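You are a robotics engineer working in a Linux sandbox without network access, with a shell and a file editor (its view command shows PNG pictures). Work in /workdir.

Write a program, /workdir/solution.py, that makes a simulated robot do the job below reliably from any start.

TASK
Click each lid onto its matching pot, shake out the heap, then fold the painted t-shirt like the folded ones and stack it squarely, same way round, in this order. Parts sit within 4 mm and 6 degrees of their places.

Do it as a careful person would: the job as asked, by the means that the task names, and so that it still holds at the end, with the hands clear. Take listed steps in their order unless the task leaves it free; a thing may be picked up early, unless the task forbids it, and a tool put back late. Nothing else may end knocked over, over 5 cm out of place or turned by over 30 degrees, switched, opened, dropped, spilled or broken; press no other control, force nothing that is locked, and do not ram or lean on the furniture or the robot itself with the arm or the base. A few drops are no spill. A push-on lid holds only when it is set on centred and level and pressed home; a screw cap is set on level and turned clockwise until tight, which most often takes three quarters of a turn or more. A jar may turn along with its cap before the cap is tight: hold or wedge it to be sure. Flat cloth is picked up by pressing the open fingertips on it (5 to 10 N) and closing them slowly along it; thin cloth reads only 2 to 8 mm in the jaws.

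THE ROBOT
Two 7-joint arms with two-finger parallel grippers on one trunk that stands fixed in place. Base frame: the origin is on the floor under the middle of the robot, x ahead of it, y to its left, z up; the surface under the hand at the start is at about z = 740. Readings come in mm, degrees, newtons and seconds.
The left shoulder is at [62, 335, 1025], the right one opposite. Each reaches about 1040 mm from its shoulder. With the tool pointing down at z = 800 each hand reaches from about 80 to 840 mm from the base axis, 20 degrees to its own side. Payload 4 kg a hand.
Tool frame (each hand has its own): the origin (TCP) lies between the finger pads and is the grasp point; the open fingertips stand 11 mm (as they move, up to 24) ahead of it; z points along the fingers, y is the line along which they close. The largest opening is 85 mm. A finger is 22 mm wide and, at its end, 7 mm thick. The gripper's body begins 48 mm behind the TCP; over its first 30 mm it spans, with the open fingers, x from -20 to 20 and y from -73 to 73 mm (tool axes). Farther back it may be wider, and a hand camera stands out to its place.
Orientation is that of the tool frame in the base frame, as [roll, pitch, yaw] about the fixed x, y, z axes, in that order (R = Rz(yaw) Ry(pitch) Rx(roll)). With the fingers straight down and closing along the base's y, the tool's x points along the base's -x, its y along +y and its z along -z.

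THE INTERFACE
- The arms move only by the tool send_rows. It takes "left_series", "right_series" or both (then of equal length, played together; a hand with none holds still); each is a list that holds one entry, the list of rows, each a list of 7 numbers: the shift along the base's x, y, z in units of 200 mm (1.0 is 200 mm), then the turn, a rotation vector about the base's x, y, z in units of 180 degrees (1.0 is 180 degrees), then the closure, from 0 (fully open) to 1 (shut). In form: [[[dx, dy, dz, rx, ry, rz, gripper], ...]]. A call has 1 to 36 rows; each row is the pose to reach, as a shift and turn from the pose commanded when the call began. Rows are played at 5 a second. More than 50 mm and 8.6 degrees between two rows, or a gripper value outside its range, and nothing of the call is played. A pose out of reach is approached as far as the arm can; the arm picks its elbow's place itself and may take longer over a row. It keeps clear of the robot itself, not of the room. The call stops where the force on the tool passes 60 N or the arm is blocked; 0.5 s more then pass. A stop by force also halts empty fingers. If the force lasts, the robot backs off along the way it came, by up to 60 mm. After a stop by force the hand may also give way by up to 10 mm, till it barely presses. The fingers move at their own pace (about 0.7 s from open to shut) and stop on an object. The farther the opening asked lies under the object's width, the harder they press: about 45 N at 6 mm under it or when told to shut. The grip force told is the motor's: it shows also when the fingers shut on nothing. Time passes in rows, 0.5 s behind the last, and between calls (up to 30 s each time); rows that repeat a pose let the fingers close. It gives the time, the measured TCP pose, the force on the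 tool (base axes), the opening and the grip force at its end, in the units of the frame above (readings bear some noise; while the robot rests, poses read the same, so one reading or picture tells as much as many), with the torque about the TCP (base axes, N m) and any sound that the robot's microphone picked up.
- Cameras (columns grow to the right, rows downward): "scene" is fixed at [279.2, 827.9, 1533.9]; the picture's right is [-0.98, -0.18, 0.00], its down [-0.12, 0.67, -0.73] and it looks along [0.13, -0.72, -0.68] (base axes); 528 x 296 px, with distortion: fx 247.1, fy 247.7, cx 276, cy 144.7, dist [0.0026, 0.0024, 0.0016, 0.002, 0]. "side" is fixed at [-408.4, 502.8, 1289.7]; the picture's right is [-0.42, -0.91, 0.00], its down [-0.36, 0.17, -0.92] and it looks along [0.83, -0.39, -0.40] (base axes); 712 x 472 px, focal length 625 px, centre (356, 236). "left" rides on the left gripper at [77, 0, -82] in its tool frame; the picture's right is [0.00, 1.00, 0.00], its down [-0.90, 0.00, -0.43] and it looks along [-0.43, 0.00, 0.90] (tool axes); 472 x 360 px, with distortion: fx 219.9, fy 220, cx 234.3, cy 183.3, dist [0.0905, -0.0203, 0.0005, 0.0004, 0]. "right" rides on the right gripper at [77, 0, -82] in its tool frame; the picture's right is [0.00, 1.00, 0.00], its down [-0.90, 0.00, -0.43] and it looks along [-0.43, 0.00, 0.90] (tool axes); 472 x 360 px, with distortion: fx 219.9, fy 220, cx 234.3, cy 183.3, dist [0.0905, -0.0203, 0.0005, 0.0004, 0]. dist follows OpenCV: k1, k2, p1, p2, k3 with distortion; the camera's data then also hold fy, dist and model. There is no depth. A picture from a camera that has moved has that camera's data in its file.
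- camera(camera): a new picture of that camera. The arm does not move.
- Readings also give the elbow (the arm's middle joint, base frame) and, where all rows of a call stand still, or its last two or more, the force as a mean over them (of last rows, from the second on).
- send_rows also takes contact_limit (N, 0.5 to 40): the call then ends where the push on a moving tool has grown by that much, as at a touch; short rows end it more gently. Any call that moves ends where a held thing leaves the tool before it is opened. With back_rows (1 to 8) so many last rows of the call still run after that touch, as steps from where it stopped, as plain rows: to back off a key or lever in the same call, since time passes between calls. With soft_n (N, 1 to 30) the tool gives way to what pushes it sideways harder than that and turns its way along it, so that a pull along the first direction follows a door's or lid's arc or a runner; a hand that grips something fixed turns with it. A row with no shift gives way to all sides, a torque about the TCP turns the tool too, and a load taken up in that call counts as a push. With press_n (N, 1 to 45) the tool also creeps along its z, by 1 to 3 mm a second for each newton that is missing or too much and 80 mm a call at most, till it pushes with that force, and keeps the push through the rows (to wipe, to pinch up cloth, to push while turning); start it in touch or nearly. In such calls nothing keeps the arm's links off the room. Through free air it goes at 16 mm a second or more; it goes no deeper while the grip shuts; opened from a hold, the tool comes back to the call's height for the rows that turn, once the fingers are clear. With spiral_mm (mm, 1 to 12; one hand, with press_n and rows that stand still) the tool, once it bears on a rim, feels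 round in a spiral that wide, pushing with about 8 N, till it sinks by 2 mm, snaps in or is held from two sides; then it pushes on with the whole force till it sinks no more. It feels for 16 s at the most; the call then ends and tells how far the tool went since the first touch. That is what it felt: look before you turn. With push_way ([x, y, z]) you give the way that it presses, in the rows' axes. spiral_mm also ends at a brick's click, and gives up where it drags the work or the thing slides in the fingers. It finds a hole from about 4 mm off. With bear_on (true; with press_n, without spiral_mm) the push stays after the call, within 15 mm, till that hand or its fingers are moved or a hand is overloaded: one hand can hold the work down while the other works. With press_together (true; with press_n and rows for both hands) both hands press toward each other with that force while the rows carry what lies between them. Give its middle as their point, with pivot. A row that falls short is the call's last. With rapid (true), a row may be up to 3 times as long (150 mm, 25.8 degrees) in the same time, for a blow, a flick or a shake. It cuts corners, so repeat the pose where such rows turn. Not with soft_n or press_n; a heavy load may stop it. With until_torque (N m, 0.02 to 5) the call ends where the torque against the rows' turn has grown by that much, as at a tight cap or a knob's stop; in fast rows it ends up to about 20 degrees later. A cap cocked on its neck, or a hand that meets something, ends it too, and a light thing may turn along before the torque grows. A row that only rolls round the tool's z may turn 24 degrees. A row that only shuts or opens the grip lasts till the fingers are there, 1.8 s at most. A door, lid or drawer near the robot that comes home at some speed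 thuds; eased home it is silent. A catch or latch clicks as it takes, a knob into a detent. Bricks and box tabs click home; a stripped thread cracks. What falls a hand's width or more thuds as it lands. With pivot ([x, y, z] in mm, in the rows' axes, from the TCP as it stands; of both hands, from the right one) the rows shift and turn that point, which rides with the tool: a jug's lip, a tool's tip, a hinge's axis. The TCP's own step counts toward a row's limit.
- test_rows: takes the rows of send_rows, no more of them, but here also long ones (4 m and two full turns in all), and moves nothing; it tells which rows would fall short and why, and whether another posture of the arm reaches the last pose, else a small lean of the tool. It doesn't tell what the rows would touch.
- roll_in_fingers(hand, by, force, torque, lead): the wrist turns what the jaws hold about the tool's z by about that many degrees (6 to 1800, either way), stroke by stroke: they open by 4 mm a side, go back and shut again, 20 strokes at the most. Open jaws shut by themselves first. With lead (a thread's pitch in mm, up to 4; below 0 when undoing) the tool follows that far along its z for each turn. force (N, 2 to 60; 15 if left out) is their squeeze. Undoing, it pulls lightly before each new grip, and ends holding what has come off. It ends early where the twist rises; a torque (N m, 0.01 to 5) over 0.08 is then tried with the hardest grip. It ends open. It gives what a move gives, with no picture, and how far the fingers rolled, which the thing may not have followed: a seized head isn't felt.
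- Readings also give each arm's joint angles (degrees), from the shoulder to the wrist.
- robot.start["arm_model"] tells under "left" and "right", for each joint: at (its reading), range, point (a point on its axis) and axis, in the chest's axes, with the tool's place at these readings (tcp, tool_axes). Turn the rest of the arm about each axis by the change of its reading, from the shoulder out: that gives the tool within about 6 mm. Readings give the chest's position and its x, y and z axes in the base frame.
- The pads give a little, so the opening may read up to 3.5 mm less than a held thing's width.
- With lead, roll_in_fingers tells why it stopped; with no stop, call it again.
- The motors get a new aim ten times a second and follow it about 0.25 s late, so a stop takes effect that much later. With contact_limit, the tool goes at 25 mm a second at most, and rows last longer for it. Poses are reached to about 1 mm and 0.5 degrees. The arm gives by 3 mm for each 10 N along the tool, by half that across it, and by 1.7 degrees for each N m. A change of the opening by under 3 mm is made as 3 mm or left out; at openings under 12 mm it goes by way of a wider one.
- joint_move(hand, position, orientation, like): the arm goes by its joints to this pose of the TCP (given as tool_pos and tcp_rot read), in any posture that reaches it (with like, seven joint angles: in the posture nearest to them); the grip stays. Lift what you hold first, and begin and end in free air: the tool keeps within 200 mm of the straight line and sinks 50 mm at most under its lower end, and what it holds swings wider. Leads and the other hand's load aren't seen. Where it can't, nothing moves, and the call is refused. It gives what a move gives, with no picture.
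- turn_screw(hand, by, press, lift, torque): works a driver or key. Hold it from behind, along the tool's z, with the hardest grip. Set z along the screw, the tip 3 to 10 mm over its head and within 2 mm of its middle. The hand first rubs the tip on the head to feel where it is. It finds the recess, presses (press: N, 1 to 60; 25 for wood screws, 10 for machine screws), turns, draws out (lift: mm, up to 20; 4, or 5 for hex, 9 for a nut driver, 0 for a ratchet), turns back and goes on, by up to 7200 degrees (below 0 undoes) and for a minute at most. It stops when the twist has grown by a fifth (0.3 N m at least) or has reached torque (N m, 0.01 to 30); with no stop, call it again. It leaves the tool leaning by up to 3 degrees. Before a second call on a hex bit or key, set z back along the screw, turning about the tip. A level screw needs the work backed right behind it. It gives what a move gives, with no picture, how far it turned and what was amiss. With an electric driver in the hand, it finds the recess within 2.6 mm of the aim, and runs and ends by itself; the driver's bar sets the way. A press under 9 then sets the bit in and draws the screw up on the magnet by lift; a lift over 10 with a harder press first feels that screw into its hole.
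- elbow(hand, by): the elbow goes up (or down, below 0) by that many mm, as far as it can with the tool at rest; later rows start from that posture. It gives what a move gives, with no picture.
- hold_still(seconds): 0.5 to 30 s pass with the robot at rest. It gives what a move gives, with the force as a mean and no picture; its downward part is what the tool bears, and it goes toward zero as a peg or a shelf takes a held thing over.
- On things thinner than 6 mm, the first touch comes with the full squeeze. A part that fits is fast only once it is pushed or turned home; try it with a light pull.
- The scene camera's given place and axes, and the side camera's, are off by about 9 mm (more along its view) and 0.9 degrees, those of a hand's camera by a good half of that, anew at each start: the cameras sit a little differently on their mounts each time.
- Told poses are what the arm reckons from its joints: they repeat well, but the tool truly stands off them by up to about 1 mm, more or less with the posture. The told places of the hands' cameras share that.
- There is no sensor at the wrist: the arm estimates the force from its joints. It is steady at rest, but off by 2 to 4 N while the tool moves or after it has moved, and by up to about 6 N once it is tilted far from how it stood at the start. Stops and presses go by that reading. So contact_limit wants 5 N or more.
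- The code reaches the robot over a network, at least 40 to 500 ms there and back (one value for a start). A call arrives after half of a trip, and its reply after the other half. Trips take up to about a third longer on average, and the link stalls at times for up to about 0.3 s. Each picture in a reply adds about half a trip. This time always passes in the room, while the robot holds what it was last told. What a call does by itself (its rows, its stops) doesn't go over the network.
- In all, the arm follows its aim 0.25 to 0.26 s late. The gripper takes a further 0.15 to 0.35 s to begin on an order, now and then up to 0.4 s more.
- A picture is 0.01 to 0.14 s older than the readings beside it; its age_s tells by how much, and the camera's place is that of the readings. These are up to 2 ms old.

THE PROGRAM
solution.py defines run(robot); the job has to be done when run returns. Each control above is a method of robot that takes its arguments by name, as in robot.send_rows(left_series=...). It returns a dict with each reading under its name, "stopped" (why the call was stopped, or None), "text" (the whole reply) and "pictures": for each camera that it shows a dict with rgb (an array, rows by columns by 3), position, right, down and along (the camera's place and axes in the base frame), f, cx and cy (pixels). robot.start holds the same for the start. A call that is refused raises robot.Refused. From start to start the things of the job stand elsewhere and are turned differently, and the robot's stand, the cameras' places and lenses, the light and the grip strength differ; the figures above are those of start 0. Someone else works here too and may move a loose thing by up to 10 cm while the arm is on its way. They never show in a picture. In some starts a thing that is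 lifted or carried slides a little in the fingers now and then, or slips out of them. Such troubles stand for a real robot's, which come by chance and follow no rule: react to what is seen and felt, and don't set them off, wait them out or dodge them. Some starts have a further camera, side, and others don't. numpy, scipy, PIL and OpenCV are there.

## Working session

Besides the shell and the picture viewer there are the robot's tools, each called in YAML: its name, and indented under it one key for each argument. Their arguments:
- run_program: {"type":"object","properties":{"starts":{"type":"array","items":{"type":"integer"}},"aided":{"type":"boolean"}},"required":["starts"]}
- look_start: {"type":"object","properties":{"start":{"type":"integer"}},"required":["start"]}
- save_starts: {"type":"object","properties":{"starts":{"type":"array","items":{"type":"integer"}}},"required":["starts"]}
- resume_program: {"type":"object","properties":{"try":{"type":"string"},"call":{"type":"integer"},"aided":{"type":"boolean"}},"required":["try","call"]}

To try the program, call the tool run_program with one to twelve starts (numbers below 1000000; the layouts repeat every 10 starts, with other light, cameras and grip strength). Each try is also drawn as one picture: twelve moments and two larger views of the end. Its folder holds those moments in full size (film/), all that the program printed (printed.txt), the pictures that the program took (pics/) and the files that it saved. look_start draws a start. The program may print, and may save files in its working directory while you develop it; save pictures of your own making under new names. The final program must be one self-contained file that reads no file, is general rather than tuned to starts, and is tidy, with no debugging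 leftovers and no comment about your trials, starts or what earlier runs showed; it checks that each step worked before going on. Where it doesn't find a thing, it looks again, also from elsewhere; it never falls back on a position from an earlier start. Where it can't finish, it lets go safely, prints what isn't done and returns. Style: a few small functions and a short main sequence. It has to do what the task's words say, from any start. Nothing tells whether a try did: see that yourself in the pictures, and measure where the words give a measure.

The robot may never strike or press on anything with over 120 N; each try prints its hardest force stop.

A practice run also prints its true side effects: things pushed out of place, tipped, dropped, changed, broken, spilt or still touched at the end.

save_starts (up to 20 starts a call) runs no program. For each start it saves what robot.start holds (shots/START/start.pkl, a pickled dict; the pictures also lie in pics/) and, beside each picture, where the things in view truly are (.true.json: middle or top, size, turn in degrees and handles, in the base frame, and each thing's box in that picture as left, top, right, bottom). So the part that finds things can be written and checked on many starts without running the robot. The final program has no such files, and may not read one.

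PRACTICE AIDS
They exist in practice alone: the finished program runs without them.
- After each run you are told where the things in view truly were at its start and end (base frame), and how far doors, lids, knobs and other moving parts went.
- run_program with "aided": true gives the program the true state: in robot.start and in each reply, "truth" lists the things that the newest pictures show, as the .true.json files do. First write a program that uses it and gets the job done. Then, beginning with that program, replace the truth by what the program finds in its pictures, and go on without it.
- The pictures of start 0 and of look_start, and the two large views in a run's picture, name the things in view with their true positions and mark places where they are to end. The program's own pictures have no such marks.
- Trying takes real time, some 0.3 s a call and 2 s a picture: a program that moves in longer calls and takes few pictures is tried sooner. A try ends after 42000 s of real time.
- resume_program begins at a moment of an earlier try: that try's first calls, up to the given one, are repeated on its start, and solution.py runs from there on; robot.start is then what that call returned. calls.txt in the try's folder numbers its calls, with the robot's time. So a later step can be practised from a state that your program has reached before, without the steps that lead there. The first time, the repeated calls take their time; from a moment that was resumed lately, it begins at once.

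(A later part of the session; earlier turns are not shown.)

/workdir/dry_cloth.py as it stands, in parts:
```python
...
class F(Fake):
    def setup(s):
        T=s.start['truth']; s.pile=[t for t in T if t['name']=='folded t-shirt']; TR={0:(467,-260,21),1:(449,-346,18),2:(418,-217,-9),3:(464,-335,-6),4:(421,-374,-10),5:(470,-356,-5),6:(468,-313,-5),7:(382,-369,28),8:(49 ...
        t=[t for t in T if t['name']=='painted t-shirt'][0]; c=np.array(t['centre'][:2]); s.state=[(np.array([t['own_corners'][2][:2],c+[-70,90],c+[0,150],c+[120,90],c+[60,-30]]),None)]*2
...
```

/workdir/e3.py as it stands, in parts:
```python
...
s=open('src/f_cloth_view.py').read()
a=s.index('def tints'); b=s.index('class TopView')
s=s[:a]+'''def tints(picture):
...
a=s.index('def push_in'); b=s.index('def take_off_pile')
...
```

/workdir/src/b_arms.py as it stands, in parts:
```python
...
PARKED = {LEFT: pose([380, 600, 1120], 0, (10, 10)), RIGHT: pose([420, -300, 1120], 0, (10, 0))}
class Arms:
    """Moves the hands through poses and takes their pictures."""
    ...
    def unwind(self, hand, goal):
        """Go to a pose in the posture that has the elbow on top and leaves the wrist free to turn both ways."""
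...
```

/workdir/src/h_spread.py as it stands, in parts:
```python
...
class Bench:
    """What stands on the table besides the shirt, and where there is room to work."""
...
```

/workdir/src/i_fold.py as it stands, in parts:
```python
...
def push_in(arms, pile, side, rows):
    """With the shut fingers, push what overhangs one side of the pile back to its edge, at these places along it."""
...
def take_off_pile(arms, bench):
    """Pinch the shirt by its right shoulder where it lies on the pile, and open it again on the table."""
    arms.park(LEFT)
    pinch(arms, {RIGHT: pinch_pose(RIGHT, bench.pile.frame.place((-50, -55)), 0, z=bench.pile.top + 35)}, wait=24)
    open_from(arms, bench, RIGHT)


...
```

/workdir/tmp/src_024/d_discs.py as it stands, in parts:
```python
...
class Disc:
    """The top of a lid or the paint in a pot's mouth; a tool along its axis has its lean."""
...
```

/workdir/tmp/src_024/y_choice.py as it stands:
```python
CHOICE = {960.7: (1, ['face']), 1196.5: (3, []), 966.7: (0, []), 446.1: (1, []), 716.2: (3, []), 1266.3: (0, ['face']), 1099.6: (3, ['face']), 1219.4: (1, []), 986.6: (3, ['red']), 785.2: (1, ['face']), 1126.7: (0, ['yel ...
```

```bash
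cd /workdir && cat src/f_cloth_view.py src/g_cloth_moves.py
```

```text
# ---------------------------------------------------------------- seeing cloth

# Half the outline of the flat shirt: across from its middle line, and down from the collar's top.
NECK, COLLAR, COLLAR_BASE, SHOULDER_POINT = (0, 16), (50, 0), (56, 16), (132, 46)
CUFF_TOP, CUFF_BOTTOM, UNDERARM, HEM_CORNER, HEM = (245, 123), (186, 207), (151, 187), (155, 435), (0, 435)
HEM_PART = [HEM, HEM_CORNER, (153, 330)]
TOP_PART = [NECK, (30, 12), COLLAR, COLLAR_BASE, SHOULDER_POINT, (150, 58)]
WORKTOP = Plan((200, -760), (1040, 620), 2.5)


def disk(mm, plan=WORKTOP):
    return cv2.getStructuringElement(cv2.MORPH_ELLIPSE, (2 * round(mm / plan.step) + 1,) * 2)


def largest(mask):
    labels, count = ndimage.label(mask)
    return labels == 1 + np.argmax(np.bincount(labels.ravel(), minlength=2)[1:])


def hull_of(mask):
    corners = cv2.convexHull(np.argwhere(mask)[:, ::-1].astype(np.int32)) if mask.any() else np.zeros((1, 2), np.int32)
    return cv2.fillConvexPoly(np.zeros(mask.shape, np.uint8), corners, 1) > 0


def depth_in(mask, plan=WORKTOP):
    """For each cell, how far inside the mask it lies (below 0 outside)."""
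    mask = np.uint8(mask)
    return plan.step * (cv2.distanceTransform(mask, cv2.DIST_L2, 5) - cv2.distanceTransform(1 - mask, cv2.DIST_L2, 5) + 0.5 - mask)


def tints(picture):
    """How much warmer, greener and brighter than the bare table each pixel is; where red is clipped, green stands in for it."""
    rgb = cv2.GaussianBlur(without_fingers(picture, picture["rgb"]), (0, 0), 0.6)
    red, green, blue = cv2.split(np.log(rgb + 4))
    values = np.dstack([red - blue, green - blue, green - (red + blue) / 2, green])
    table = Plan((330, -480), (980, 480), 10).of(picture, values, TABLE)
    wood = table[table[..., 0] > np.nanpercentile(table[..., 0], 80) - 0.1]
    warmth, yellowness, greenness, brightness = cv2.split(values - np.median(wood, axis=0))
    return np.where(rgb[..., 0] > 245, np.maximum(warmth, 1.6 * yellowness), warmth), greenness, brightness


class TopView:
    """What lies on the table, seen from above as if it lay at one height."""

    def __init__(self, pictures, z=TABLE + 3):
        maps = np.array([[WORKTOP.of(picture, tint, z) for tint in tints(picture)] for picture in pictures])
        (warmth, green, brightness), (count, *_) = mean_of_views(maps)
        self.printed = green > 0.13
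        self.sky = cv2.morphologyEx(np.uint8((warmth < -0.33) & (brightness < -0.25)), cv2.MORPH_OPEN, disk(3)) > 0
        surely = cv2.dilate(cv2.morphologyEx(np.uint8(warmth < -0.165), cv2.MORPH_OPEN, disk(3)), disk(8)) > 0
        pale = (warmth < -0.12) & surely | self.printed | (green < -0.15)
        self.table = hull_of(largest(cv2.morphologyEx(np.uint8((count > 0) & ~pale), cv2.MORPH_OPEN, disk(10))))
        pale = cv2.morphologyEx(np.uint8(pale) & cv2.erode(np.uint8(self.table), disk(12)), cv2.MORPH_CLOSE, disk(3))
        self.things = cv2.morphologyEx(np.uint8(ndimage.binary_fill_holes(pale)), cv2.MORPH_OPEN, disk(5)) > 0


def outline_of(mask):
    return WORKTOP.place(max(cv2.findContours(np.uint8(mask), cv2.RETR_EXTERNAL, cv2.CHAIN_APPROX_NONE)[0], key=len)[:, 0, ::-1])


def both_sides(half):
    """Points every 5 mm along a half outline and its mirror image, and their normals."""
    half = np.array(half, float)
    legs = [np.linspace(a, b, max(2, int(np.linalg.norm(b - a) / 5)), endpoint=False) for a, b in zip(half, half[1:])]
    points = np.vstack(legs)
    normals = np.vstack([[turned(unit(leg[1] - leg[0]), 90)] * len(leg) for leg in legs])
    normals *= np.sign(normals[0] @ (points[0] - [0, 220]))
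    return np.vstack([points, points * [-1, 1]]), np.vstack([normals, normals * [-1, 1]])


class Frame:
    """Where a shirt lies: the place of its collar's top and the bearing from hem to collar."""

    def __init__(self, origin, bearing_up):
        self.origin, self.bearing = np.array(origin, float), bearing_up
        self.up, self.across = heading(bearing_up), heading(bearing_up + 90)

    def place(self, points):
        return self.origin + np.asarray(points, float) @ [self.across, -self.up]

    def local(self, places):
        return (np.asarray(places) - self.origin) @ np.transpose([self.across, -self.up])


def match_outline(mask, half, most_turn):
    """Lay a part of the shirt's outline on the mask's edge, turned by so much at most; returns its frame and its mean miss."""
    depth, edge = depth_in(mask), outline_of(mask)
    points, normals = both_sides(half)

    def misses(x):
        frame = Frame(x[:2], x[2])
        inner, outer = (WORKTOP.at(depth, frame.place((points + side * normals) * [x[3], 1])) for side in (-6, 6))
        return np.r_[(inner + outer) / 2, (inner - outer - 12) / 2]

    guesses = []
    for i in range(0, len(edge), 3):
        along = bearing(edge[(i + 22) % len(edge)] - edge[i - 22])
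        for up in (along - 90, along + 90):
            if abs(nearest_turn(up, 0)) < most_turn:
                guesses.append(np.r_[edge[i] + half[0][1] * heading(up), up, 0.97])
    guesses.sort(key=lambda x: np.minimum(np.abs(misses(x)), 25).mean())
    bounds = [-np.inf] * 3 + [0.86], [np.inf] * 3 + [1.03]
    fit = min((least_squares(misses, x, bounds=bounds, x_scale=[3, 3, 1, 0.02], loss="soft_l1", f_scale=3, ftol=1e-3)
               for x in guesses[:8]), key=lambda f: f.cost)
    return Frame(fit.x[:2], nearest_turn(fit.x[2], 0)), 2 * np.abs(fit.fun).mean()


def half_widths(mask, frame, side, rows):
    """How far from the middle line the mask reaches on one side, at these distances below the collar."""
    across, down = frame.local(outline_of(mask)).T
    return np.array([(side * across[np.abs(down - row) < 10]).max(initial=0) for row in rows])


def ends_of(mask, frame):
    """How far below the frame's origin the mask begins and ends, near the middle line."""
    across, down = frame.local(outline_of(mask)).T
    down = down[np.abs(across) < 75]
    return down.min(initial=np.inf), down.max(initial=-np.inf)


def area(mask):
    return mask.sum() * WORKTOP.step ** 2


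# ---------------------------------------------------------------- handling cloth

PINCH_GAP = 36.0
HAND_CORNERS = np.array([[x, side * y, z] for x, y, z in ((100, 45, -85), (0, 62, -40), (0, 48, -250), (-48, 0, -250)) for side in (-1, 1)])


def pinch_pose(hand, place, yaw, slant=0, z=TABLE, gap=PINCH_GAP):
    """Both open fingertips on the cloth, the tool leaning across them by the slant, or as nearly as it reaches."""
    for lean in sorted(range(-48, 49, 2), key=lambda lean: abs(lean - slant)):
        tip = attitude(yaw, lean * heading(yaw)).apply([np.clip(-lean, -9, 9), 0, tip_ahead(gap)])
        goal = pose([*place, z] - tip, yaw, lean * heading(yaw), gap)
        if abs(overreach(hand, goal[:3], goal[4:6])) < 1:
            return goal


def easy_pinch(hand, place, yaw, wall, period=180, lean=(0, 0)):
    """A pinch with this yaw, give or take the period, and this lean, as nearly as reach and the wall allow."""
    def cost(goal):
        corners = goal[:3] + attitude(goal[3], goal[4:6]).apply(HAND_CORNERS)
        cramped = max(0, wall + 20 - corners[:, 1].min(), TABLE + 25 - corners[:, 2].min())
        awkward = max(0, abs(goal[3] - bearing(place - SHOULDER[hand][:2])) - 135)
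        return (0.5 * abs(nearest_turn(goal[3] - yaw, 0, period)) + np.hypot(*goal[4:6] - lean) + 0.02 * abs(goal[3] - 15 * SIDE[hand])
                + awkward + 2 * cramped)

    turns = nearest_turn(yaw, 0, 15) + np.arange(-120, 121, 15)
    goals = [pinch_pose(hand, place, turn, slant) for turn in turns for slant in (-24, -12, 0, 12, 24)]
    return min((goal for goal in goals if goal is not None), key=cost, default=None)


def check_held(arms, hands):
    if not set(hands) <= set(arms.holders()):
        raise Trouble("the cloth is not in the fingers")


def jaw_rows(start, gaps, still):
    """Poses in which the fingertips stay level and the finger on the side `still` stays in its place."""
    closing = heading(start[3] + 90)
    aside = np.r_[closing * np.sign(closing @ still), 0]
    return [but(start, gap=gap, by=(start[6] - gap) / 2 * aside - (tip_ahead(gap) - tip_ahead(start[6])) * pointing(start[4:6])) for gap in gaps]


def pinch(arms, goals, still=(0, 0), forces=(7, 9, 10), wait=4):
    """Press the open fingertips on the cloth for so many rows and close them along it; harder where they catch none."""
    if not goals or any(goal is None for goal in goals.values()):
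        raise Trouble("the shirt is out of reach")
    if list(goals) == [RIGHT] and goals[RIGHT][1] < -300:
        arms.travel({RIGHT: but(goals[RIGHT], y=-150, z=TABLE + 250)})  # turning the hand swings the elbow: do it away from the wall
    arms.travel({hand: but(goal, by=(0, 0, 50)) for hand, goal in goals.items()}, TABLE + 150)
    empty, gap = list(goals), max(goal[6] for goal in goals.values())
    for force in forces:
        arms.move({hand: [but(goals[hand], by=(0, 0, 20)), but(goals[hand], by=(0, 0, 8))] for hand in empty}, step=30)
        gaps = [gap] * wait + [*np.linspace(gap, 0, int(gap / 8) + 1), 0, 0]
        arms.play({hand: jaw_rows(arms.at(hand), gaps, still) for hand in empty}, press_n=force, push_way=[0, 0, -1])
        note("pinch", arms.readings["t"], *[(h, g.round().tolist(), (arms.at(h) - g)[:3].round(1).tolist(), arms.gap(h), arms.readings[h + "_force"]) for h, g in goals.items() if h in empty], arms.readings["stopped"])
        snap(arms)
        empty = [hand for hand in empty if hand not in arms.holders()]
        if not empty:
            return
        let_go(arms, empty)
    raise Trouble("the fingers do not catch the cloth")


def let_go(arms, hands, outward=(0, 0), sweep=0):
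    """Open the fingers outward, push the pinched ridge over by the sweep and lift clear."""
    opening = {hand: jaw_rows(arms.at(hand), (12, 24, PINCH_GAP, PINCH_GAP), -np.asarray(outward)) for hand in hands}
    over = sweep * np.asarray(outward)
    arms.move({hand: rows + [but(rows[-1], by=(*over, 0)), but(rows[-1], by=(*over, 70))] for hand, rows in opening.items()}, step=[12] * 5 + [45])


def shake(arms, hands):
    swings = [(0, 0, 70), (0, 0, -50)] * 2 + [(-60, 0, 0), (50, 0, 0), (-50, 0, 0), (0, 0, 0), (0, 0, 0)]
    arms.play({hand: [reachable(hand, but(arms.at(hand), by=by)) for by in swings] for hand in hands}, rapid=True)
    note("shaken", arms.readings["t"], [arms.gap(h) for h in hands])
    snap(arms)
    check_held(arms, hands)


def hang(arms, places, height):
    """Lift what the hands hold until it hangs free under these places."""
    turn = nearest_turn(90 - bearing(arms.at(LEFT) - arms.at(RIGHT)), 0)
    yaws = {hand: np.clip(arms.at(hand)[3] + turn, -110, 110) if len(places) == 2 else 0 for hand in places}
    arms.move({hand: [but(arms.at(hand), by=(0, 0, 130)), pose([*place, height], yaws[hand], (20, 0), 0)]
               for hand, place in places.items()}, step=[45, 60])


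def lay(arms, ends, way, length, z=TABLE + 35, drag=1.2):
    """Let hanging cloth touch the table and draw it out flat, the hands ending over these places."""
    back = np.r_[-drag * length * heading(way), length]
    low = {hand: pose([*end, z], arms.at(hand)[3], (0, 0), 0) for hand, end in ends.items()}
    arms.move({hand: [but(goal, by=back + [0, 0, 15]), but(goal, by=back), goal] for hand, goal in low.items()}, step=[60, 10, 42])
    note("laid", arms.readings["t"], [arms.gap(h) for h in ends])
    snap(arms)


def withdraw(arms, hand):
    """Let go of any cloth, take the hands away from each other and park this one."""
    def aside(which, least):
        now = arms.at(which)
        return [but(now, by=(0, 0, 30)), but(now, y=SIDE[which] * max(SIDE[which] * now[1], least), z=max(now[2], TABLE + 220))]

    if arms.grip[hand] == 0:
        let_go(arms, [hand])
    arms.move({hand: aside(hand, 250), OTHER[hand]: aside(OTHER[hand], 100)})
    arms.park(hand)


def clear_hands(arms, place):
    """Withdraw both hands, leaving at this place whatever cloth they hold."""
    first, last = sorted(HANDS, key=arms.holders().count)
    withdraw(arms, first)
    if arms.holders():
        hang(arms, {last: place}, TABLE + 450)
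        arms.move({last: but(arms.at(last), by=(80, 0, -370))})
    withdraw(arms, last)
```

```bash
cd /workdir && cat src/h_spread.py src/i_fold.py
```

```text
# ---------------------------------------------------------------- the bench

def overhead(hand, x, y, z=1290, lean=25):
    """The pose that has the camera over this place; with a lean of 25 it looks straight down."""
    return reachable(hand, pose([x, y, z] - attitude(0, (lean, 0)).apply(CAMERA_IN_TOOL), 0, (lean, 0)))


def look_down(arms, places):
    arms.travel({hand: overhead(hand, *place) for hand, place in places.items()})
    return [arms.picture(hand) for hand in places]


def folded_in(view):
    """The middle of the most rectangular thing of a folded shirt's size that shows the print, or None."""
    labels, count = ndimage.label(cv2.morphologyEx(np.uint8(view.things), cv2.MORPH_OPEN, disk(25)))
    best, found = 0.84, None
    for mask in (labels == k + 1 for k in range(count)):
        middle, sides, _ = cv2.minAreaRect(np.float32(outline_of(mask)))
        fill = area(mask) / max(np.prod(sides), 1)
        if fill > best and 150 < min(sides) and max(sides) < 290 and area(mask & view.sky) > 1000:
            best, found = fill, np.array(middle)
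    return found


class Pile:
    """The folded shirts at a place: their frame, size and outline, and the sky of the topmost print."""

    def __init__(self, arms, place, name="pile"):
        pictures = [look_down(arms, {RIGHT: (min(place[0] + 85, 700), y, 1230, 0)})[0] for y in (max(place[1] - 90, -400), place[1] + 160)]
        around = np.linalg.norm(WORKTOP.xy - place, axis=2) < 190
        views = [TopView([picture], TABLE + 40) for picture in pictures]
        skies = [view.sky & view.things & around for view in views]
        skies = [hull_of(sky & largest(cv2.dilate(np.uint8(sky), disk(20)))) for sky in skies]
        keep(None, around, [place], name)
        if not all(1000 < area(sky) < 9000 for sky in skies):
            raise Trouble("no print shows on the pile")
        eyes = np.array([picture["position"] for picture in pictures])
        spots = np.array([WORKTOP.xy[sky].mean(0) for sky in skies])
        slopes = (eyes[:, :2] - spots) / (eyes[:, 2:] - TABLE - 40)
        rise = np.clip((spots[1] - spots[0])[1] / (slopes[0] - slopes[1])[1], -40, 120)
        self.top, self.sky = TABLE + 40 + rise, spots[0] + rise * slopes[0]
        things = np.all([TopView([picture], self.top).things for picture in pictures], 0)
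        self.mask = largest(cv2.morphologyEx(np.uint8(things & around), cv2.MORPH_OPEN, disk(8)))
        middle, _, angle = cv2.minAreaRect(np.float32(outline_of(self.mask)))
        self.frame = Frame(middle, nearest_turn(angle, bearing(middle - self.sky), 90))
        self.width, self.length = np.ptp(self.frame.local(outline_of(self.mask)), axis=0)
        note("packet", name, arms.readings["t"], np.round(middle), round(self.frame.bearing, 1), round(self.width), round(self.length), round(self.top, 1), self.frame.local(self.sky).round())


class Bench:
    """What stands on the table besides the shirt, and where there is room to work."""

    def __init__(self, arms, paints):
        self.paints = np.min([np.linalg.norm(WORKTOP.xy - disc.centre[:2], axis=2) for disc in paints], 0) < 55
        self.wall = WORKTOP.xy[self.find_pile(arms).table][:, 1].min() - 15
        left_limit, right_limit = min(disc.centre[1] for disc in paints) - 35, WORKTOP.xy[self.pile.mask][:, 1].max()
        self.middle = min(np.clip(right_limit + 205, 30, 140), left_limit - 200)
        note("bench", self.middle, self.wall)

    def find_pile(self, arms):
        """Measure the pile; returns the view in which it was found."""
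        arms.park(LEFT)
        for x, y in ((540, -300), (440, -120), (620, -200)):
            view = TopView(look_down(arms, {RIGHT: (x, y, 1290, 0)}), TABLE + 40)
            if (place := folded_in(view)) is not None:
                with suppress(Trouble):
                    self.pile = Pile(arms, place)
                    return view
        raise Trouble("the pile is not to be seen")

    def look_for_shirt(self, arms, places):
        """A top view from these places, and the shirt's mask in it."""
        taken = self.paints | (depth_in(self.pile.mask) > -32)
        for places in (places, {hand: (620, 300 * SIDE[hand]) for hand in HANDS if hand not in arms.holders()}):
            view = TopView(look_down(arms, places))
            shirt = largest(cv2.morphologyEx(np.uint8(view.things & ~taken), cv2.MORPH_OPEN, disk(8)))
            if area(shirt) > 20000:
                return view, shirt
        raise Trouble("the shirt is not to be seen")

    def look(self, arms):
        return self.look_for_shirt(arms, {LEFT: (500, self.middle + 160), RIGHT: (540, self.middle - 160, 1280, 0)})

    def shows_shirt(self, arms):
        """Whether the shirt lies on the table rather than on the pile."""
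        with suppress(Trouble):
            return bool(self.look(arms))


# ---------------------------------------------------------------- spreading the shirt

HALF_OPEN = 62000.0


def pinch_tips(arms, bench, shirt, tips):
    """Pinch the cloth just inside these tips of its outline; farther in where that catches too little."""
    for inset in (27, 42, 55):
        goals = {}
        for hand, tip in tips.items():
            inward = unit(WORKTOP.xy[shirt & (np.linalg.norm(WORKTOP.xy - tip, axis=2) < 2 * inset)].mean(0) - tip)
            goals[hand] = easy_pinch(hand, tip + inset * inward, bearing(inward) + 90, bench.wall)
        with suppress(Trouble):
            pinch(arms, goals, forces=[7])
        thin = [hand for hand in tips if hand in arms.holders() and arms.gap(hand) < 2.2 and inset < 40]
        if thin:
            let_go(arms, thin)
        tips = {hand: tip for hand, tip in tips.items() if hand not in arms.holders()}
        if not tips:
            return
    raise Trouble("the fingers do not catch the cloth")


def outlying_tip(shirt, bench, hand):
    """The tip that sticks out farthest, of those on the hand's own side that are easy to get at."""
    edge = outline_of(shirt)
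    offsets, stretch = edge - WORKTOP.xy[shirt].mean(0), np.linalg.norm(edge - SHOULDER[hand][:2], axis=1)
    awkward = 0.5 * np.maximum(stretch - 700, 0) + 2 * np.maximum(bench.wall + 35 - edge[:, 1], 0)
    return edge[np.argmax(np.linalg.norm(offsets, axis=1) + (-0.3 if once("left tip") else 0.3) * offsets @ heading(SIDE[hand] * 120) - awkward)]


def take_far_tip(arms, bench, holder):
    """Shake what one hand holds, trail it over the table and take its farthest tip with the other."""
    free, side = OTHER[holder], SIDE[holder]
    arms.travel({free: overhead(free, 520, -side * 330, 1200, 15)})
    hang(arms, {holder: (660, side * 150)}, TABLE + 540)
    slip_once(arms, "one")
    shake(arms, [holder])
    lay(arms, {holder: (730, side * 290)}, side * 90, 450, z=TABLE + 70, drag=1.1)
    view, shirt = bench.look_for_shirt(arms, {free: (540, -side * 140, 1200)})
    edge = outline_of(shirt)
    spans = np.linalg.norm(edge - arms.at(holder)[:2], axis=1) * (side * edge[:, 1] < 200)
    keep(view, shirt, [edge[np.argmax(spans)]])
    if spans.max() < 230:
        raise Trouble("the shirt hangs in a bunch")
    pinch_tips(arms, bench, shirt, {free: edge[np.argmax(spans)]})


def half_span(arms):
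    return np.linalg.norm(arms.at(LEFT)[:2] - arms.at(RIGHT)[:2]) / 2


def lay_by_tips(arms, bench):
    """Lift the shirt by the two held tips, pull it taut, shake it and lay it out away from the robot."""
    hang(arms, {hand: (620, bench.middle + SIDE[hand] * (half_span(arms) - 5)) for hand in HANDS}, TABLE + 430)
    arms.move({hand: but(arms.at(hand), by=(0, SIDE[hand] * 40, 0)) for hand in HANDS}, step=10, contact_limit=5)
    half = half_span(arms) - 4
    slip_once(arms, "tips")
    shake(arms, HANDS)
    lay(arms, {hand: (780, bench.middle + SIDE[hand] * half) for hand in HANDS}, 0, 340)
    let_go(arms, HANDS)


def open_from(arms, bench, holder):
    """Lay the shirt out by the held tip and the farthest from it; the first gives way to a third where they span too little."""
    take_far_tip(arms, bench, holder)
    note("span", 2 * half_span(arms))
    if half_span(arms) < 170:
        let_go(arms, [holder])
        take_far_tip(arms, bench, OTHER[holder])
        note("span", 2 * half_span(arms))
    lay_by_tips(arms, bench)


def open_by(arms, bench, shirt, tips):
    """Open the shirt by a tip for each hand, or by one tip to begin with."""
    keep(None, shirt, [*tips.values()])
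    hand = next(iter(tips))
    if len(tips) == 1:
        arms.park(OTHER[hand])
    pinch_tips(arms, bench, shirt, tips)
    open_from(arms, bench, hand) if len(tips) == 1 else lay_by_tips(arms, bench)


def heap_tip(arms, bench, shirt):
    """The nearer hand, and the tip that it finds from close by."""
    x, y = WORKTOP.xy[shirt].mean(0)
    hand = LEFT if y > 0 else RIGHT
    arms.park(OTHER[hand])
    _, shirt = bench.look_for_shirt(arms, {hand: (np.clip(x - 150, 480, 600), np.clip(y, -330, 330))})
    return shirt, {hand: outlying_tip(shirt, bench, hand)}


def diagonal_tips(shirt):
    """A shirt that was laid out by a cuff and a hem corner shows its other cuff as a sharp corner toward the robot."""
    edge = outline_of(shirt)
    bluntness = WORKTOP.at(cv2.filter2D(np.float32(shirt), -1, disk(45) / disk(45).sum()), edge)
    cuff = edge[np.argmin(edge[:, 0] + 400 * bluntness + 1000 * (edge[:, 0] > edge[:, 0].min() + 80))]
    other = edge[np.argmax(np.linalg.norm(edge - cuff, axis=1))]
    return dict(zip(HANDS, sorted([cuff, other], key=lambda tip: -tip[1])))


def sleeve_tips(shirt, hem, face, both):
    """The sleeve for each hand that brings the face up; only the better one if the other is hidden or the arms would cross."""
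    edge = outline_of(shirt)
    outward = {hand: hem.local(edge) @ [face * SIDE[hand], -0.3] for hand in HANDS}
    worse, better = sorted(HANDS, key=lambda hand: outward[hand].max())
    hands = HANDS if both and face > 0 and outward[worse].max() > 80 else [better]
    return {hand: edge[np.argmax(outward[hand])] for hand in hands}


def hem_corner(shirt, hem, side):
    """A place just inside the hem's corner."""
    edge = outline_of(shirt)
    near = edge[np.argsort(np.linalg.norm(edge - hem.place(np.array(HEM_CORNER) * [side, 1]), axis=1))[:30]]
    return near[np.argmax(hem.local(near) @ [side, 1])] + 18 * hem.up - 26 * side * hem.across


def hem_pinches(bench, left, right):
    """The hands' pinches at these corners, leaning apart where one is behind the other; None if the arms would cross or fall short."""
    yaw = nearest_turn(bearing(left - right) - 90, 0)
    apart = np.interp(abs(yaw), (40, 70), (0, 20))
    goals = {hand: easy_pinch(hand, corner, yaw, bench.wall, 360, (0, -apart * SIDE[hand])) for hand, corner in zip(HANDS, (left, right))}
    if left[1] > right[1] - 60 and all(goal is not None for goal in goals.values()):
        return goals


def lay_by_hem(arms, bench, shirt, hem, face):
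    """Lay the shirt out with its hem toward the robot, and face up unless the arms would have to cross for that."""
    left, right = (hem_corner(shirt, hem, face * SIDE[hand]) for hand in HANDS)
    half = np.linalg.norm(left - right) / 2
    keep(None, shirt, [left, right])
    pinch(arms, hem_pinches(bench, left, right) or hem_pinches(bench, right, left))
    hang(arms, {hand: (620, bench.middle + SIDE[hand] * (half - 5)) for hand in HANDS}, TABLE + 530)
    slip_once(arms, "hem")
    shake(arms, HANDS)
    lay(arms, {hand: (365, bench.middle + SIDE[hand] * half) for hand in HANDS}, 180, 440)
    let_go(arms, HANDS)


def hem_of(shirt):
    """The shirt's frame as its hem gives it, if the hem lies open toward the robot or else to one side; otherwise None."""
    for most_turn, most_miss in ((35, 4.5), (125, 6.5)) * bool(area(shirt) > HALF_OPEN):
        hem, miss = match_outline(shirt, HEM_PART, most_turn)
        note("hem", round(miss, 1), hem.origin.round(), round(hem.bearing))
        if miss < most_miss:
            return hem


def print_middle(view, shirt, frame):
    return np.percentile(frame.local(WORKTOP.xy[view.printed & shirt]), [2, 98], axis=0).mean(0)


def flat_frame(view, shirt, hem):
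    """The shirt's frame if it lies flat from hem to collar and from side to side; else None."""
    top, miss = match_outline(shirt, TOP_PART, 90)
    spine = top.origin - hem.place(HEM)
    frame = Frame(top.origin, bearing(spine))
    waist = min(half_widths(shirt, frame, side, [125, 240, 290, 340, 390]).min() for side in (-1, 1))
    note("flat?", round(miss, 1), top.origin.round(), round(top.bearing), np.linalg.norm(spine).round(), round(bearing(spine)), round(waist), print_middle(view, shirt, frame).round())
    straight = abs(frame.bearing) < 12 and abs(top.bearing - frame.bearing) < 10 and abs(print_middle(view, shirt, frame)[0]) < 13
    if miss < 5 and straight and -5 < np.linalg.norm(spine) - HEM[1] < 28 and waist > 139:
        return frame


def recover(arms, bench):
    """After a mishap, open the shirt anew if it has slipped from just one of two hands; otherwise lay it down."""
    if len(holders := arms.holders()) == 1 and not any(arms.grip.values()):
        with suppress(Trouble):
            note("act", "KEEP")
            withdraw(arms, OTHER[holders[0]])
            return open_from(arms, bench, holders[0])
    clear_hands(arms, (600, bench.middle))


def spread_shirt(arms, bench):
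    """Shake the shirt out, by its hem and by its sleeves in turn, till it lies flat and face up; returns its frame."""
    by_hem, lays = False, 0
    for _ in range(20):
        view, shirt = bench.look(arms)
        hem, face = hem_of(shirt), 1 if area(view.printed & shirt) > 400 else -1
        note("view", arms.readings["t"], area(view.printed & shirt), area(shirt))
        if hem and face > 0 and (frame := flat_frame(view, shirt, hem)) and not once("unflat"):
            keep(view, shirt, [frame.origin], "flat")
            return frame
        by_hem = bool(hem) and not by_hem
        try:
            if by_hem:
                note("act", "hem")
                lay_by_hem(arms, bench, shirt, hem, face)
                continue
            if hem:
                tips = sleeve_tips(shirt, hem, face, lays < 2)
                note("act", f"sleeve{len(tips)}")
            elif lays < 2 and area(shirt) > HALF_OPEN and np.ptp(outline_of(shirt)[:, 1]) > 380:
                note("act", "diag")
                tips = diagonal_tips(shirt)
            else:
                shirt, tips = heap_tip(arms, bench, shirt)
            lays = lays + 1 if len(tips) == 2 else 0
            open_by(arms, bench, shirt, tips)
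        except Trouble:
            by_hem, lays = False, 0
            recover(arms, bench)
    raise Trouble("the shirt does not come to lie flat")


# ---------------------------------------------------------------- folding and stacking

FOLD_ROWS, TUCK_ROWS = np.arange(55, 411, 20), (52, 414)


def fold_line(pile, rows):
    """How far from the middle line the sides are folded; the shoulders spread again a little as they hang."""
    return pile.width / 2 - np.interp(rows, TUCK_ROWS, (6, 0) if VARIANT & 1 else (7, 5))


def tuck_side(arms, frame, side, pile):
    """Lift the shirt along a fold line and lay it back with the side beyond that line underneath."""
    far, near = frame.place([(side * fold_line(pile, row), row) for row in TUCK_ROWS])
    inward, height = -side * frame.across, CUFF_TOP[0] - pile.width / 2 - 10
    skew = np.clip((far[1] - 40) / 4, 0, 25)  # keeps the right elbow away from the left wrist
    pinch(arms, {LEFT: pinch_pose(LEFT, near, frame.bearing, 20), RIGHT: pinch_pose(RIGHT, far, frame.bearing + skew)}, inward)
    held = {hand: arms.at(hand) for hand in HANDS}

    def swing(stages, step):
        arms.move({hand: [but(p, by=(*(along * inward), up), lean=p[4:6] - [0, up / 10 * (hand == LEFT)]) for along, up in stages]
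                   for hand, p in held.items()}, step=step)

    reach = height - 5 * (side > 0)
    swing([(15, 25), (reach, height)], 30)
    slip_once(arms, f"tuck{side}")
    check_held(arms, HANDS)
    swing([(reach, height), (77, 80), (16, 22), (-4, 9)], [20, 20, 20, 10])
    let_go(arms, HANDS, -inward)


def along_folds(arms, bench, frame, sides):
    """Check the folded sides; returns the frame that lies along them, and the cloth's mask."""
    view, shirt = bench.look(arms)
    offsets = np.array([side * (half_widths(shirt, frame, side, FOLD_ROWS) - fold_line(bench.pile, FOLD_ROWS)) for side in sides])
    slope, shift = np.polyfit(FOLD_ROWS, offsets.mean(0), 1)
    top, bottom = ends_of(shirt, frame)
    keep(view, shirt, frame.place([(0, 0)]), f"fold{len(sides)}")
    note("fold", arms.readings["t"], offsets.round().astype(int).tolist(), round(top), round(bottom))
    if np.abs(offsets - shift - slope * FOLD_ROWS).max() > 22 or abs(bottom - top - HEM[1]) > 30 or area(view.printed & shirt) < 1200:
        raise Trouble("a side of the shirt is not folded straight")
    if len(sides) == 1:  # share the fold's error between the width and the collar's place
        across, down = print_middle(view, shirt, frame)
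        note("print", across, down, shift + slope * down)
        shift += (across - shift - slope * down) / 2
    return Frame(frame.place((shift, top)), frame.bearing - np.degrees(np.arctan(slope))), shirt


def halve_onto_pile(arms, frame, strip, pile):
    """Lift the strip by its middle, so that it hangs doubled, and draw it onto the pile with the collar on top."""
    line = pile.length + 17
    grips = {hand: frame.place((SIDE[hand] * (half_widths(strip, frame, SIDE[hand], [line])[0] - 14), line)) for hand in HANDS}
    pinch(arms, {hand: pinch_pose(hand, grip, frame.bearing + 90 * SIDE[hand], -24 * (hand == LEFT), gap=OPEN) for hand, grip in grips.items()}, frame.up, (9, 10, 10))
    held = {hand: but(arms.at(hand), by=(*(2 * SIDE[hand] * frame.across), 0)) for hand in HANDS}
    goal = Frame(pile.frame.place((0, -pile.length / 2 - 16)), pile.frame.bearing)
    rise, hangs, drag = pile.top - TABLE + 12, line - OPEN / 2 - 5, 1.3

    def carry(to, stages, step):
        turn = to.bearing - frame.bearing
        arms.move({hand: [pose([*to.place(frame.local(p[:2]) - [0, beyond]), p[2] + rise + up], p[3] + turn, turned(p[4:6], turn), 0)
                          for beyond, up in stages] for hand, p in held.items()}, step=step)
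        note("carried", [arms.gap(h) for h in HANDS], [arms.readings[h + "_elbow"] for h in HANDS])
        check_held(arms, HANDS)

    carry(frame, [(0, hangs + 45)], 30)
    carry(goal, [(drag * hangs, hangs + 30)] * 5, 35)
    slip_once(arms, "halve")
    carry(goal, [(drag * share * hangs, share * hangs) for share in (0.95, 0.15, 0)], [15, 22, 12])
    let_go(arms, HANDS, -goal.up, OPEN / 2 - 18)


def push_in(arms, pile, side, rows):
    """With the shut fingers, push what overhangs one side of the pile back to its edge, at these places along it."""
    z, stop = (pile.top + 6, 7) if VARIANT & 2 else (pile.top - 6, 13)
    strokes = [pinch_pose(RIGHT, pile.frame.place((side * (pile.width / 2 + clear), row)), pile.frame.bearing, z=z, gap=0)
               for row in rows for clear in (55, stop, stop, 55)]
    arms.travel({RIGHT: but(strokes[0], by=(0, 0, 70))}, TABLE + 150)
    arms.move({RIGHT: strokes}, step=[20, 9, 9, 20] * len(rows))
    note("pushed", side, rows, arms.readings["right_elbow"], arms.at(RIGHT).round())
    arms.move({RIGHT: [but(strokes[-1], by=(0, 0, 70)), but(strokes[-1], by=(0, 0, 120), gap=OPEN)]})


def square_up(arms, pile):
    """Even out the sides; returns whether the pile has grown by a shirt that keeps to its edges and has its print in the same place."""
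    arms.park(LEFT)
    half, rows = np.array([pile.width, pile.length]) / 2, np.arange(-90, 91, 30)
    for allowed in (5, 12, np.inf):
        stack = Pile(arms, pile.frame.origin, "final")
        snap(arms)
        edge = pile.frame.local(outline_of(stack.mask))
        beyond, off = (np.abs(edge) - half).max(), pile.frame.local(stack.sky) - pile.frame.local(pile.sky)
        note("square?", (np.abs(edge).max(0) - half).round(), off.round(), round(stack.top - pile.top), [(half_widths(stack.mask, pile.frame, side, rows) - half[0]).round().tolist() for side in (-1, 1)])
        overhangs = {side: over for side in (-1, 1) if len(over := rows[half_widths(stack.mask, pile.frame, side, rows) > half[0] + allowed])}
        if not overhangs or beyond > 42:
            break
        for side, over in overhangs.items():
            push_in(arms, pile, side, over)
    return beyond < 19 and np.abs(off).max() < 20 and 8 < stack.top - pile.top < 45 and not once("redo")


def take_off_pile(arms, bench):
    """Pinch the shirt by its right shoulder where it lies on the pile, and open it again on the table."""
    arms.park(LEFT)
    pinch(arms, {RIGHT: pinch_pose(RIGHT, bench.pile.frame.place((-50, -55)), 0, z=bench.pile.top + 35)}, wait=24)
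    open_from(arms, bench, RIGHT)


def fold_sides(arms, bench, frame):
    """Fold the flat shirt into a strip as wide as the pile; returns the strip's frame and mask."""
    arms.park(LEFT)
    for sides in ([-1], [-1, 1]):
        tuck_side(arms, frame, sides[-1], bench.pile)
        frame, strip = along_folds(arms, bench, frame, sides)
    return frame, strip


def put_shirt_away(arms, bench):
    """Spread, fold and stack the shirt; after a mishap, begin again."""
    for attempt in range(6):
        try:
            if attempt and not bench.shows_shirt(arms):
                take_off_pile(arms, bench)
            frame, strip = fold_sides(arms, bench, spread_shirt(arms, bench))
            bench.find_pile(arms)
            halve_onto_pile(arms, frame, strip, bench.pile)
            if square_up(arms, bench.pile):
                return
        except Trouble:
            recover(arms, bench)
    raise Trouble("the shirt does not come to lie squarely on the pile")
```

```bash
cd /workdir && cat src/y_debug.py src/y_choice.py m_x.py dry_cloth.py
```

```text
import pickle, time
_views, _last, VARIANT, FLIP, T0 = [], [], 0, [], [0]
_picture = Arms.picture


def _recording(self, hand):
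    _last.append(_picture(self, hand))
    return _last[-1]


Arms.picture = _recording


def note(*things):
    with open("log.txt", "a") as f:
        print(*things, file=f)


def keep(view, shirt, marks, name=""):
    pics = _last[-2:]
    _views.append(dict(pics=[{k: v for k, v in p.items()} for p in pics], shirt=np.packbits(shirt), marks=np.array(marks), name=name))
    _last.clear()
    pickle.dump(_views, open("views.pkl", "wb"))


def snap(arms):
    reply = arms.robot.camera(camera="side" if "side" in arms.robot.start["pictures"] else "scene")
    for thing in reply.get("truth") or []:
        if thing["name"] == "painted t-shirt":
            with open("truth.txt", "a") as f:
                print(arms.readings["t"], thing, file=f)


def flip_once(lid):
    if lid.colour in FLIP:
        FLIP.remove(lid.colour)
        return True


def fail_once(lid):
    if "fail " + lid.colour in FLIP:
        FLIP.remove("fail " + lid.colour)
        raise Trouble("made to fail")


def once(tag):
    if tag in FLIP:
        FLIP.remove(tag)
        note("act", "!" + tag.replace(" ", "_"))
        return True
    return False


def slip_once(arms, tag):
    for hand in HANDS:
        if hand in arms.holders() and once(f"{tag} {hand}"):
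            arms.play({hand: [but(arms.at(hand), gap=gap) for gap in (30, 30, 30, 30, 30, 0, 0)]})
            raise Trouble("made to slip")


class Overtime(Exception):
    pass


_play = Arms.play


def _timed(self, rows, **options):
    if T0[0] and self.readings["t"] > T0[0] + LIMIT and not self.holders():
        raise Overtime
    return _play(self, rows, **options)


Arms.play, LIMIT = _timed, 720
Trouble.__init__ = lambda self, text: (Exception.__init__(self, text), note("TROUBLE", text[:400]))[0]


def inspect(arms, pile):
    snap(arms)
    with suppress(Trouble):
        arms.park(RIGHT)
        arms.travel({RIGHT: but(PARKED[RIGHT], y=-380, z=1200)})
        target = np.array([*pile.frame.origin, pile.top + 10])
        for way in (-90, -120):
            arms.look(LEFT, target, 270, way, 68 * heading(way))
        keep(None, pile.mask, [pile.frame.origin], "inspect")
        arms.park(LEFT)


CHOICE = {1003.3: (3, ['lids']), 1143.8: (1, ['lids']), 190.3: (2, ['lids', 'unflat']), 1132.0: (3, ['hem left']), 227.3: (1, ['tips right', 'redo']), 464.1: (0, ['redo']), 1088.7: (3, ['redo']), 1292.6: (1, ['halve right']), 1211.3: (2, ['tuck-1 right']), 451.2: (3, ['halve left']), 1183.5: (1, ['left tip']), 279.5: (2, ['one right'])}


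# ---------------------------------------------------------------- the job

def run(robot):
    global VARIANT
    VARIANT, tests = CHOICE.get(round(robot.start["left_tool_pos"][0] + robot.start["pictures"]["scene"]["position"][0], 1), (0, []))
    note("variant", VARIANT, tests)
    FLIP.extend(tests)
    arms, undone = Arms(robot), ["capping the pots", "folding and stacking the shirt"]
    try:
        arms.unwind(LEFT, view_of(LEFT, np.array([470, 450, TABLE]), 450))
        arms.unwind(RIGHT, PARKED[RIGHT])
        lids, pots = survey_paints(arms)
        cap_pots(arms, lids, pots) if "lids" in tests else arms.park(LEFT)
        undone.pop(0)
        T0[0] = min(arms.readings["t"], 150)
        put_shirt_away(arms, Bench(arms, [*lids.values(), *pots.values()]))
    except (Trouble, Overtime) as trouble:
        T0[0] = 0
        print(f"Not done: {' and '.join(undone)}, as {trouble}.")
        with suppress(Trouble):
            clear_hands(arms, FREE_PLACE) if arms.holders() else free_hands(arms)
import sys, importlib.util, pickle, numpy as np, cv2, os, time
from fake import Fake
from scipy.spatial.transform import Rotation as Rot
sp=importlib.util.spec_from_file_location('s','solution.py'); m=importlib.util.module_from_spec(sp); sp.loader.exec_module(m)
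half=np.array([m.NECK,m.COLLAR,m.COLLAR_BASE,m.SHOULDER_POINT,m.CUFF_TOP,m.CUFF_BOTTOM,m.UNDERARM,m.HEM_CORNER],float); FULL=np.vstack([half,half[::-1]*[-1,1]])
fh=np.array([m.NECK,m.COLLAR,m.COLLAR_BASE,(90,31),(84,435)],float)
PRINT=np.array([[-61,215],[61,215],[61,260],[-61,260]])
class F(Fake):
    def setup(s):
        T=s.start['truth']; s.pile=[t for t in T if t['name']=='folded t-shirt']; TR={0:(467,-260,21),1:(449,-346,18),2:(418,-217,-9),3:(464,-335,-6),4:(421,-374,-10),5:(470,-356,-5),6:(468,-313,-5),7:(382,-369,28),8:(495,-204,6),9:(390,-312,-7)}[s.layout]; s.pile=dict(centre=[*TR[:2],771],yaw=TR[2]-90)
        t=[t for t in T if t['name']=='painted t-shirt'][0]; c=np.array(t['centre'][:2]); s.state=[(np.array([t['own_corners'][2][:2],c+[-70,90],c+[0,150],c+[120,90],c+[60,-30]]),None)]*2
    def camera(s,camera):
        if camera in('side','scene'): return {}
        p=dict(s.start['pictures'][camera]); R=Rot.from_euler('xyz',s.r[camera+'_tcp_rot'],degrees=True)
        p.update(position=np.array(s.r[camera+'_tool_pos'])+R.apply([77,0,-82]),right=R.apply([0,1,0]),down=R.apply([-.902,0,-.431]),along=R.apply([-.431,0,.902]))
        rays=m.rays_of(p,np.dstack(np.meshgrid(np.arange(472),np.arange(360)))).reshape(360,472,3); e=p['position']
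        def hit(z): return np.where(rays[...,2:]<-0.02,e[:2]+rays[...,:2]*(z-e[2])/rays[...,2:],1e5)
        wall=[-582,-630,-585,-630,-630,-630,-632,-680,-520,-682][s.layout]; h=hit(740)
        im=np.zeros((360,472,3),np.uint8)+np.uint8([150,150,145]); im[(h[...,0]>min(305,s.pile['centre'][0]-180))&(h[...,0]<1020)&(h[...,1]>wall)&(h[...,1]<800)]=[190,160,125]
        def poly(P,z,col):
            M=np.zeros((2000,1200),np.uint8); cv2.fillPoly(M,[(P+[0,1000]).astype(np.int32)],1); h=np.float32(hit(z)+[0,1000])
            im[cv2.remap(M,h[...,0],h[...,1],cv2.INTER_NEAREST)>0]=col
        P,Q=s.state[0]; poly(P,743,(190,185,175))
        if Q is not None: poly(Q,743,(40,120,40))
        Fr=m.Frame(s.pile['centre'][:2],s.pile['yaw']+90)
        for z in (742,755,770,782): poly(Fr.place([[-94,-114],[94,-114],[94,114],[-94,114]]),z,(190,185,175))
        poly(Fr.place(PRINT*[1,.7]+[0,-88]),782,(72,70,80))
        p['rgb']=im; return {'pictures':{camera:p}}
def script(f,mid,kind):
    fl=m.Frame((920,mid),3); N=m.Frame((785,mid),2)
    trail=(np.array([[730,-250],[650,0],[690,150],[800,100],[800,0]]),None); cuffs=fl.place(FULL[[4,5,6,7,8,9,10,11]])
    diag=(np.array([[780,240],[780,-200],[590,-60],[500,120],[600,200]])+[0,mid-20],None)
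    one=np.vstack([half,fh[::-1]*[-1,1]]); two=np.vstack([fh,fh[::-1]*[-1,1]])
    pre={0:[trail],1:[trail,diag],2:[trail,(cuffs,None),(trail[0]*[1,-1],None)]}[kind]
    return pre+[(cuffs,fl.place(PRINT)),(N.place(FULL),N.place(PRINT)),(N.place(one),N.place(PRINT)),(N.place(two),N.place(PRINT))]
if __name__=='__main__':
  for n in sys.argv[1:]:
    f=F(int(n)); f.layout=int(n)%10; f.setup(); T={t['name']:t for t in f.start['truth']}
    m.survey_paints=lambda a:({c:m.Disc(c,1,T.get('fabric paint set',dict(centre=[400,340,766]))['centre']) for c in m.PAINTS},{}); m.cap_pots=lambda *a:None
    def note(*a):
        if a[0]=='bench': f.state=f.state[:1]+script(f,a[1],int(os.environ.get('K',0)))
        if a[0] in('TROUBLE','square?') or a[0] in('bench','view','pinch','packet','fold','flat?','span','unwound') and os.environ.get('V'): print('  ',f.n,str(a).replace('np.float64','')[:200])
    m.note=note; m.LIMIT=1e9
    m.keep=lambda *a: (len(a)<4 or a[3]!='pile') and len(f.state)>1 and f.state.pop(0)
    m.Arms.gap=lambda s,h:max(3,s.grip[h]) if hasattr(s,'mounts') else 85
    t0=time.time(); print('== start',n); m.run(f); print('t',f.r['t'],'cpu',time.time()-t0)
```

```bash
cd /workdir && cat > dry_push.py <<'EOF'
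import sys, os
from dry_cloth import *
for n in range(10):
    f=F(n); f.layout=n; f.setup(); T={t['name']:t for t in f.start['truth']}
    m.note=lambda *a: print('   ',str(a).replace('np.float64','')[:160]) if a[0] in('pushed','TROUBLE','pinch') else None
    m.keep=lambda *a:None; m.LIMIT=1e9
    m.Arms.gap=lambda s,h:max(3,s.grip[h]) if hasattr(s,'mounts') else 85
    arms=m.Arms(f); arms.unwind(m.RIGHT,m.PARKED[m.RIGHT])
    b=m.Bench(arms,[m.Disc('red',1,[400,340,766])])
    print('==',n,b.pile.frame.origin.round(),round(b.pile.frame.bearing),b.wall)
    m.VARIANT=3
    for side in(-1,1): m.push_in(arms,b.pile,side,np.array([-90,-60]))
    m.open_from=lambda *a:None
    m.take_off_pile(arms,b)
EOF
timeout 500 python dry_push.py 2>&1 | cut -c1-170 | head -80
```

```text
!! REACH 1 left (193, 28, [380.0, 600.0, 1120.0], [-10.0, 62.0, 155.0, 129.0, -49.0, 117.0, -175.0])
== 0 [ 466. -260.] 21 -575.0
    ('pushed', -1, array([-90, -60]), [344.0, -377.0, 1332.0], array([ 577., -380.,  811.,   21.,    0.,   -0.,    0.]))
    ('pushed', 1, array([-90, -60]), [299.0, -223.0, 1354.0], array([468., -98., 811.,  21.,   0.,  -0.,   0.]))
    ('pinch', 39.300000000000004, ('right', [536.0, -287.0, 838.0, 0.0, 0.0, 0.0, 36.0], [0.0, 0.0, 9.3], 3, [0.0, 0.0, 0.0]), None)
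== 1 [ 448. -346.] 18 -620.0
    ('pushed', -1, array([-90, -60]), [330.0, -416.0, 1336.0], array([ 551., -472.,  810.,   18.,    0.,   -0.,    0.]))
    ('pushed', 1, array([-90, -60]), [288.0, -263.0, 1372.0], array([ 459., -185.,  810.,   18.,    0.,   -0.,    0.]))
    ('pinch', 41.00000000000001, ('right', [515.0, -377.0, 838.0, 0.0, 0.0, 0.0, 36.0], [0.0, 0.0, 9.3], 3, [0.0, 0.0, 0.0]), None)
== 2 [ 417. -217.] -9 -577.5
    ('pushed', -1, array([-90, -60]), [278.0, -360.0, 1383.0], array([ 454., -374.,  813.,   -9.,   -0.,   -0.,    0.]))
    ('pushed', 1, array([-90, -60]), [310.0, -204.0, 1339.0], array([500., -78., 813.,  -9.,  -0.,  -0.,   0.]))
    ('pinch', 39.300000000000004, ('right', [464.0, -275.0, 841.0, 0.0, 0.0, 0.0, 36.0], [0.0, 0.0, 9.3], 3, [0.0, 0.0, 0.0]), None)
!! REACH 1 left (193, 28, [380.0, 600.0, 1120.0], [-10.0, 62.0, 155.0, 129.0, -49.0, 117.0, -175.0])
== 3 [ 464. -335.] -6 -620.0
    ('pushed', -1, array([-90, -60]), [310.0, -411.0, 1354.0], array([ 508., -490.,  813.,   -6.,   -0.,   -0.,    0.]))
    ('pushed', 1, array([-90, -60]), [324.0, -254.0, 1343.0], array([ 540., -193.,  813.,   -6.,   -0.,   -0.,    0.]))
    ('pinch', 40.800000000000004, ('right', [514.0, -391.0, 841.0, 0.0, 0.0, 0.0, 36.0], [0.0, 0.0, 9.3], 3, [0.0, 0.0, 0.0]), None)
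== 4 [ 420. -374.] -10 -620.0
    ('pushed', -1, array([-90, -60]), [286.0, -429.0, 1366.0], array([ 452., -533.,  811.,  -10.,   -0.,   -0.,    0.]))
    ('pushed', 1, array([-90, -60]), [307.0, -273.0, 1361.0], array([ 506., -237.,  811.,  -10.,   -0.,   -0.,    0.]))
    ('pinch', 41.20000000000001, ('right', [465.0, -433.0, 839.0, 0.0, 0.0, 0.0, 36.0], [0.0, 0.0, 9.3], 3, [0.0, 0.0, 0.0]), None)
== 5 [ 469. -356.] -5 -620.0
    ('pushed', -1, array([-90, -60]), [315.0, -421.0, 1347.0], array([ 516., -511.,  813.,   -5.,   -0.,   -0.,    0.]))
    ('pushed', 1, array([-90, -60]), [325.0, -263.0, 1344.0], array([ 542., -213.,  813.,   -5.,   -0.,   -0.,    0.]))
    ('pinch', 41.00000000000001, ('right', [520.0, -411.0, 841.0, 0.0, 0.0, 0.0, 36.0], [0.0, 0.0, 9.3], 3, [0.0, 0.0, 0.0]), None)
!! REACH 1 left (193, 28, [380.0, 600.0, 1120.0], [-10.0, 62.0, 155.0, 129.0, -49.0, 117.0, -175.0])
== 6 [ 467. -313.] -5 -620.0
    ('pushed', -1, array([-90, -60]), [313.0, -402.0, 1354.0], array([ 514., -468.,  812.,   -5.,   -0.,   -0.,    0.]))
    ('pushed', 1, array([-90, -60]), [326.0, -243.0, 1339.0], array([ 540., -169.,  812.,   -5.,   -0.,   -0.,    0.]))
    ('pinch', 40.800000000000004, ('right', [518.0, -368.0, 839.0, 0.0, 0.0, 0.0, 36.0], [0.0, 0.0, 9.3], 3, [0.0, 0.0, 0.0]), None)
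== 7 [ 381. -369.] 28 -665.0
    ('pushed', -1, array([-90, -60]), [304.0, -418.0, 1356.0], array([ 505., -474.,  811.,   28.,   -0.,   -0.,    0.]))
    ('pushed', 1, array([-90, -60]), [241.0, -280.0, 1401.0], array([ 363., -209.,  811.,   28.,    0.,   -0.,    0.]))
    ('pinch', 41.00000000000001, ('right', [453.0, -387.0, 839.0, 0.0, 0.0, 0.0, 36.0], [0.0, 0.0, 9.3], 3, [0.0, 0.0, 0.0]), None)
== 8 [ 494. -205.] 6 -517.5
    ('pushed', -1, array([-90, -60]), [341.0, -353.0, 1337.0], array([ 570., -348.,  811.,    6.,    0.,   -0.,    0.]))
    ('pushed', 1, array([-90, -60]), [332.0, -188.0, 1313.0], array([538., -48., 811.,   6.,   0.,  -0.,   0.]))
    ('pinch', 39.300000000000004, ('right', [554.0, -248.0, 839.0, 0.0, 0.0, 0.0, 36.0], [0.0, 0.0, 9.3], 3, [0.0, 0.0, 0.0]), None)
!! REACH 1 left (193, 28, [380.0, 600.0, 1120.0], [-10.0, 62.0, 155.0, 129.0, -49.0, 117.0, -175.0])
== 9 [ 389. -312.] -7 -667.5
    ('pushed', -1, array([-90, -60]), [269.0, -403.0, 1383.0], array([ 430., -469.,  812.,   -7.,   -0.,   -0.,    0.]))
    ('pushed', 1, array([-90, -60]), [289.0, -250.0, 1368.0], array([ 467., -171.,  812.,   -7.,   -0.,   -0.,    0.]))
    ('pinch', 40.800000000000004, ('right', [437.0, -369.0, 840.0, 0.0, 0.0, 0.0, 36.0], [0.0, 0.0, 9.3], 3, [0.0, 0.0, 0.0]), None)
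```

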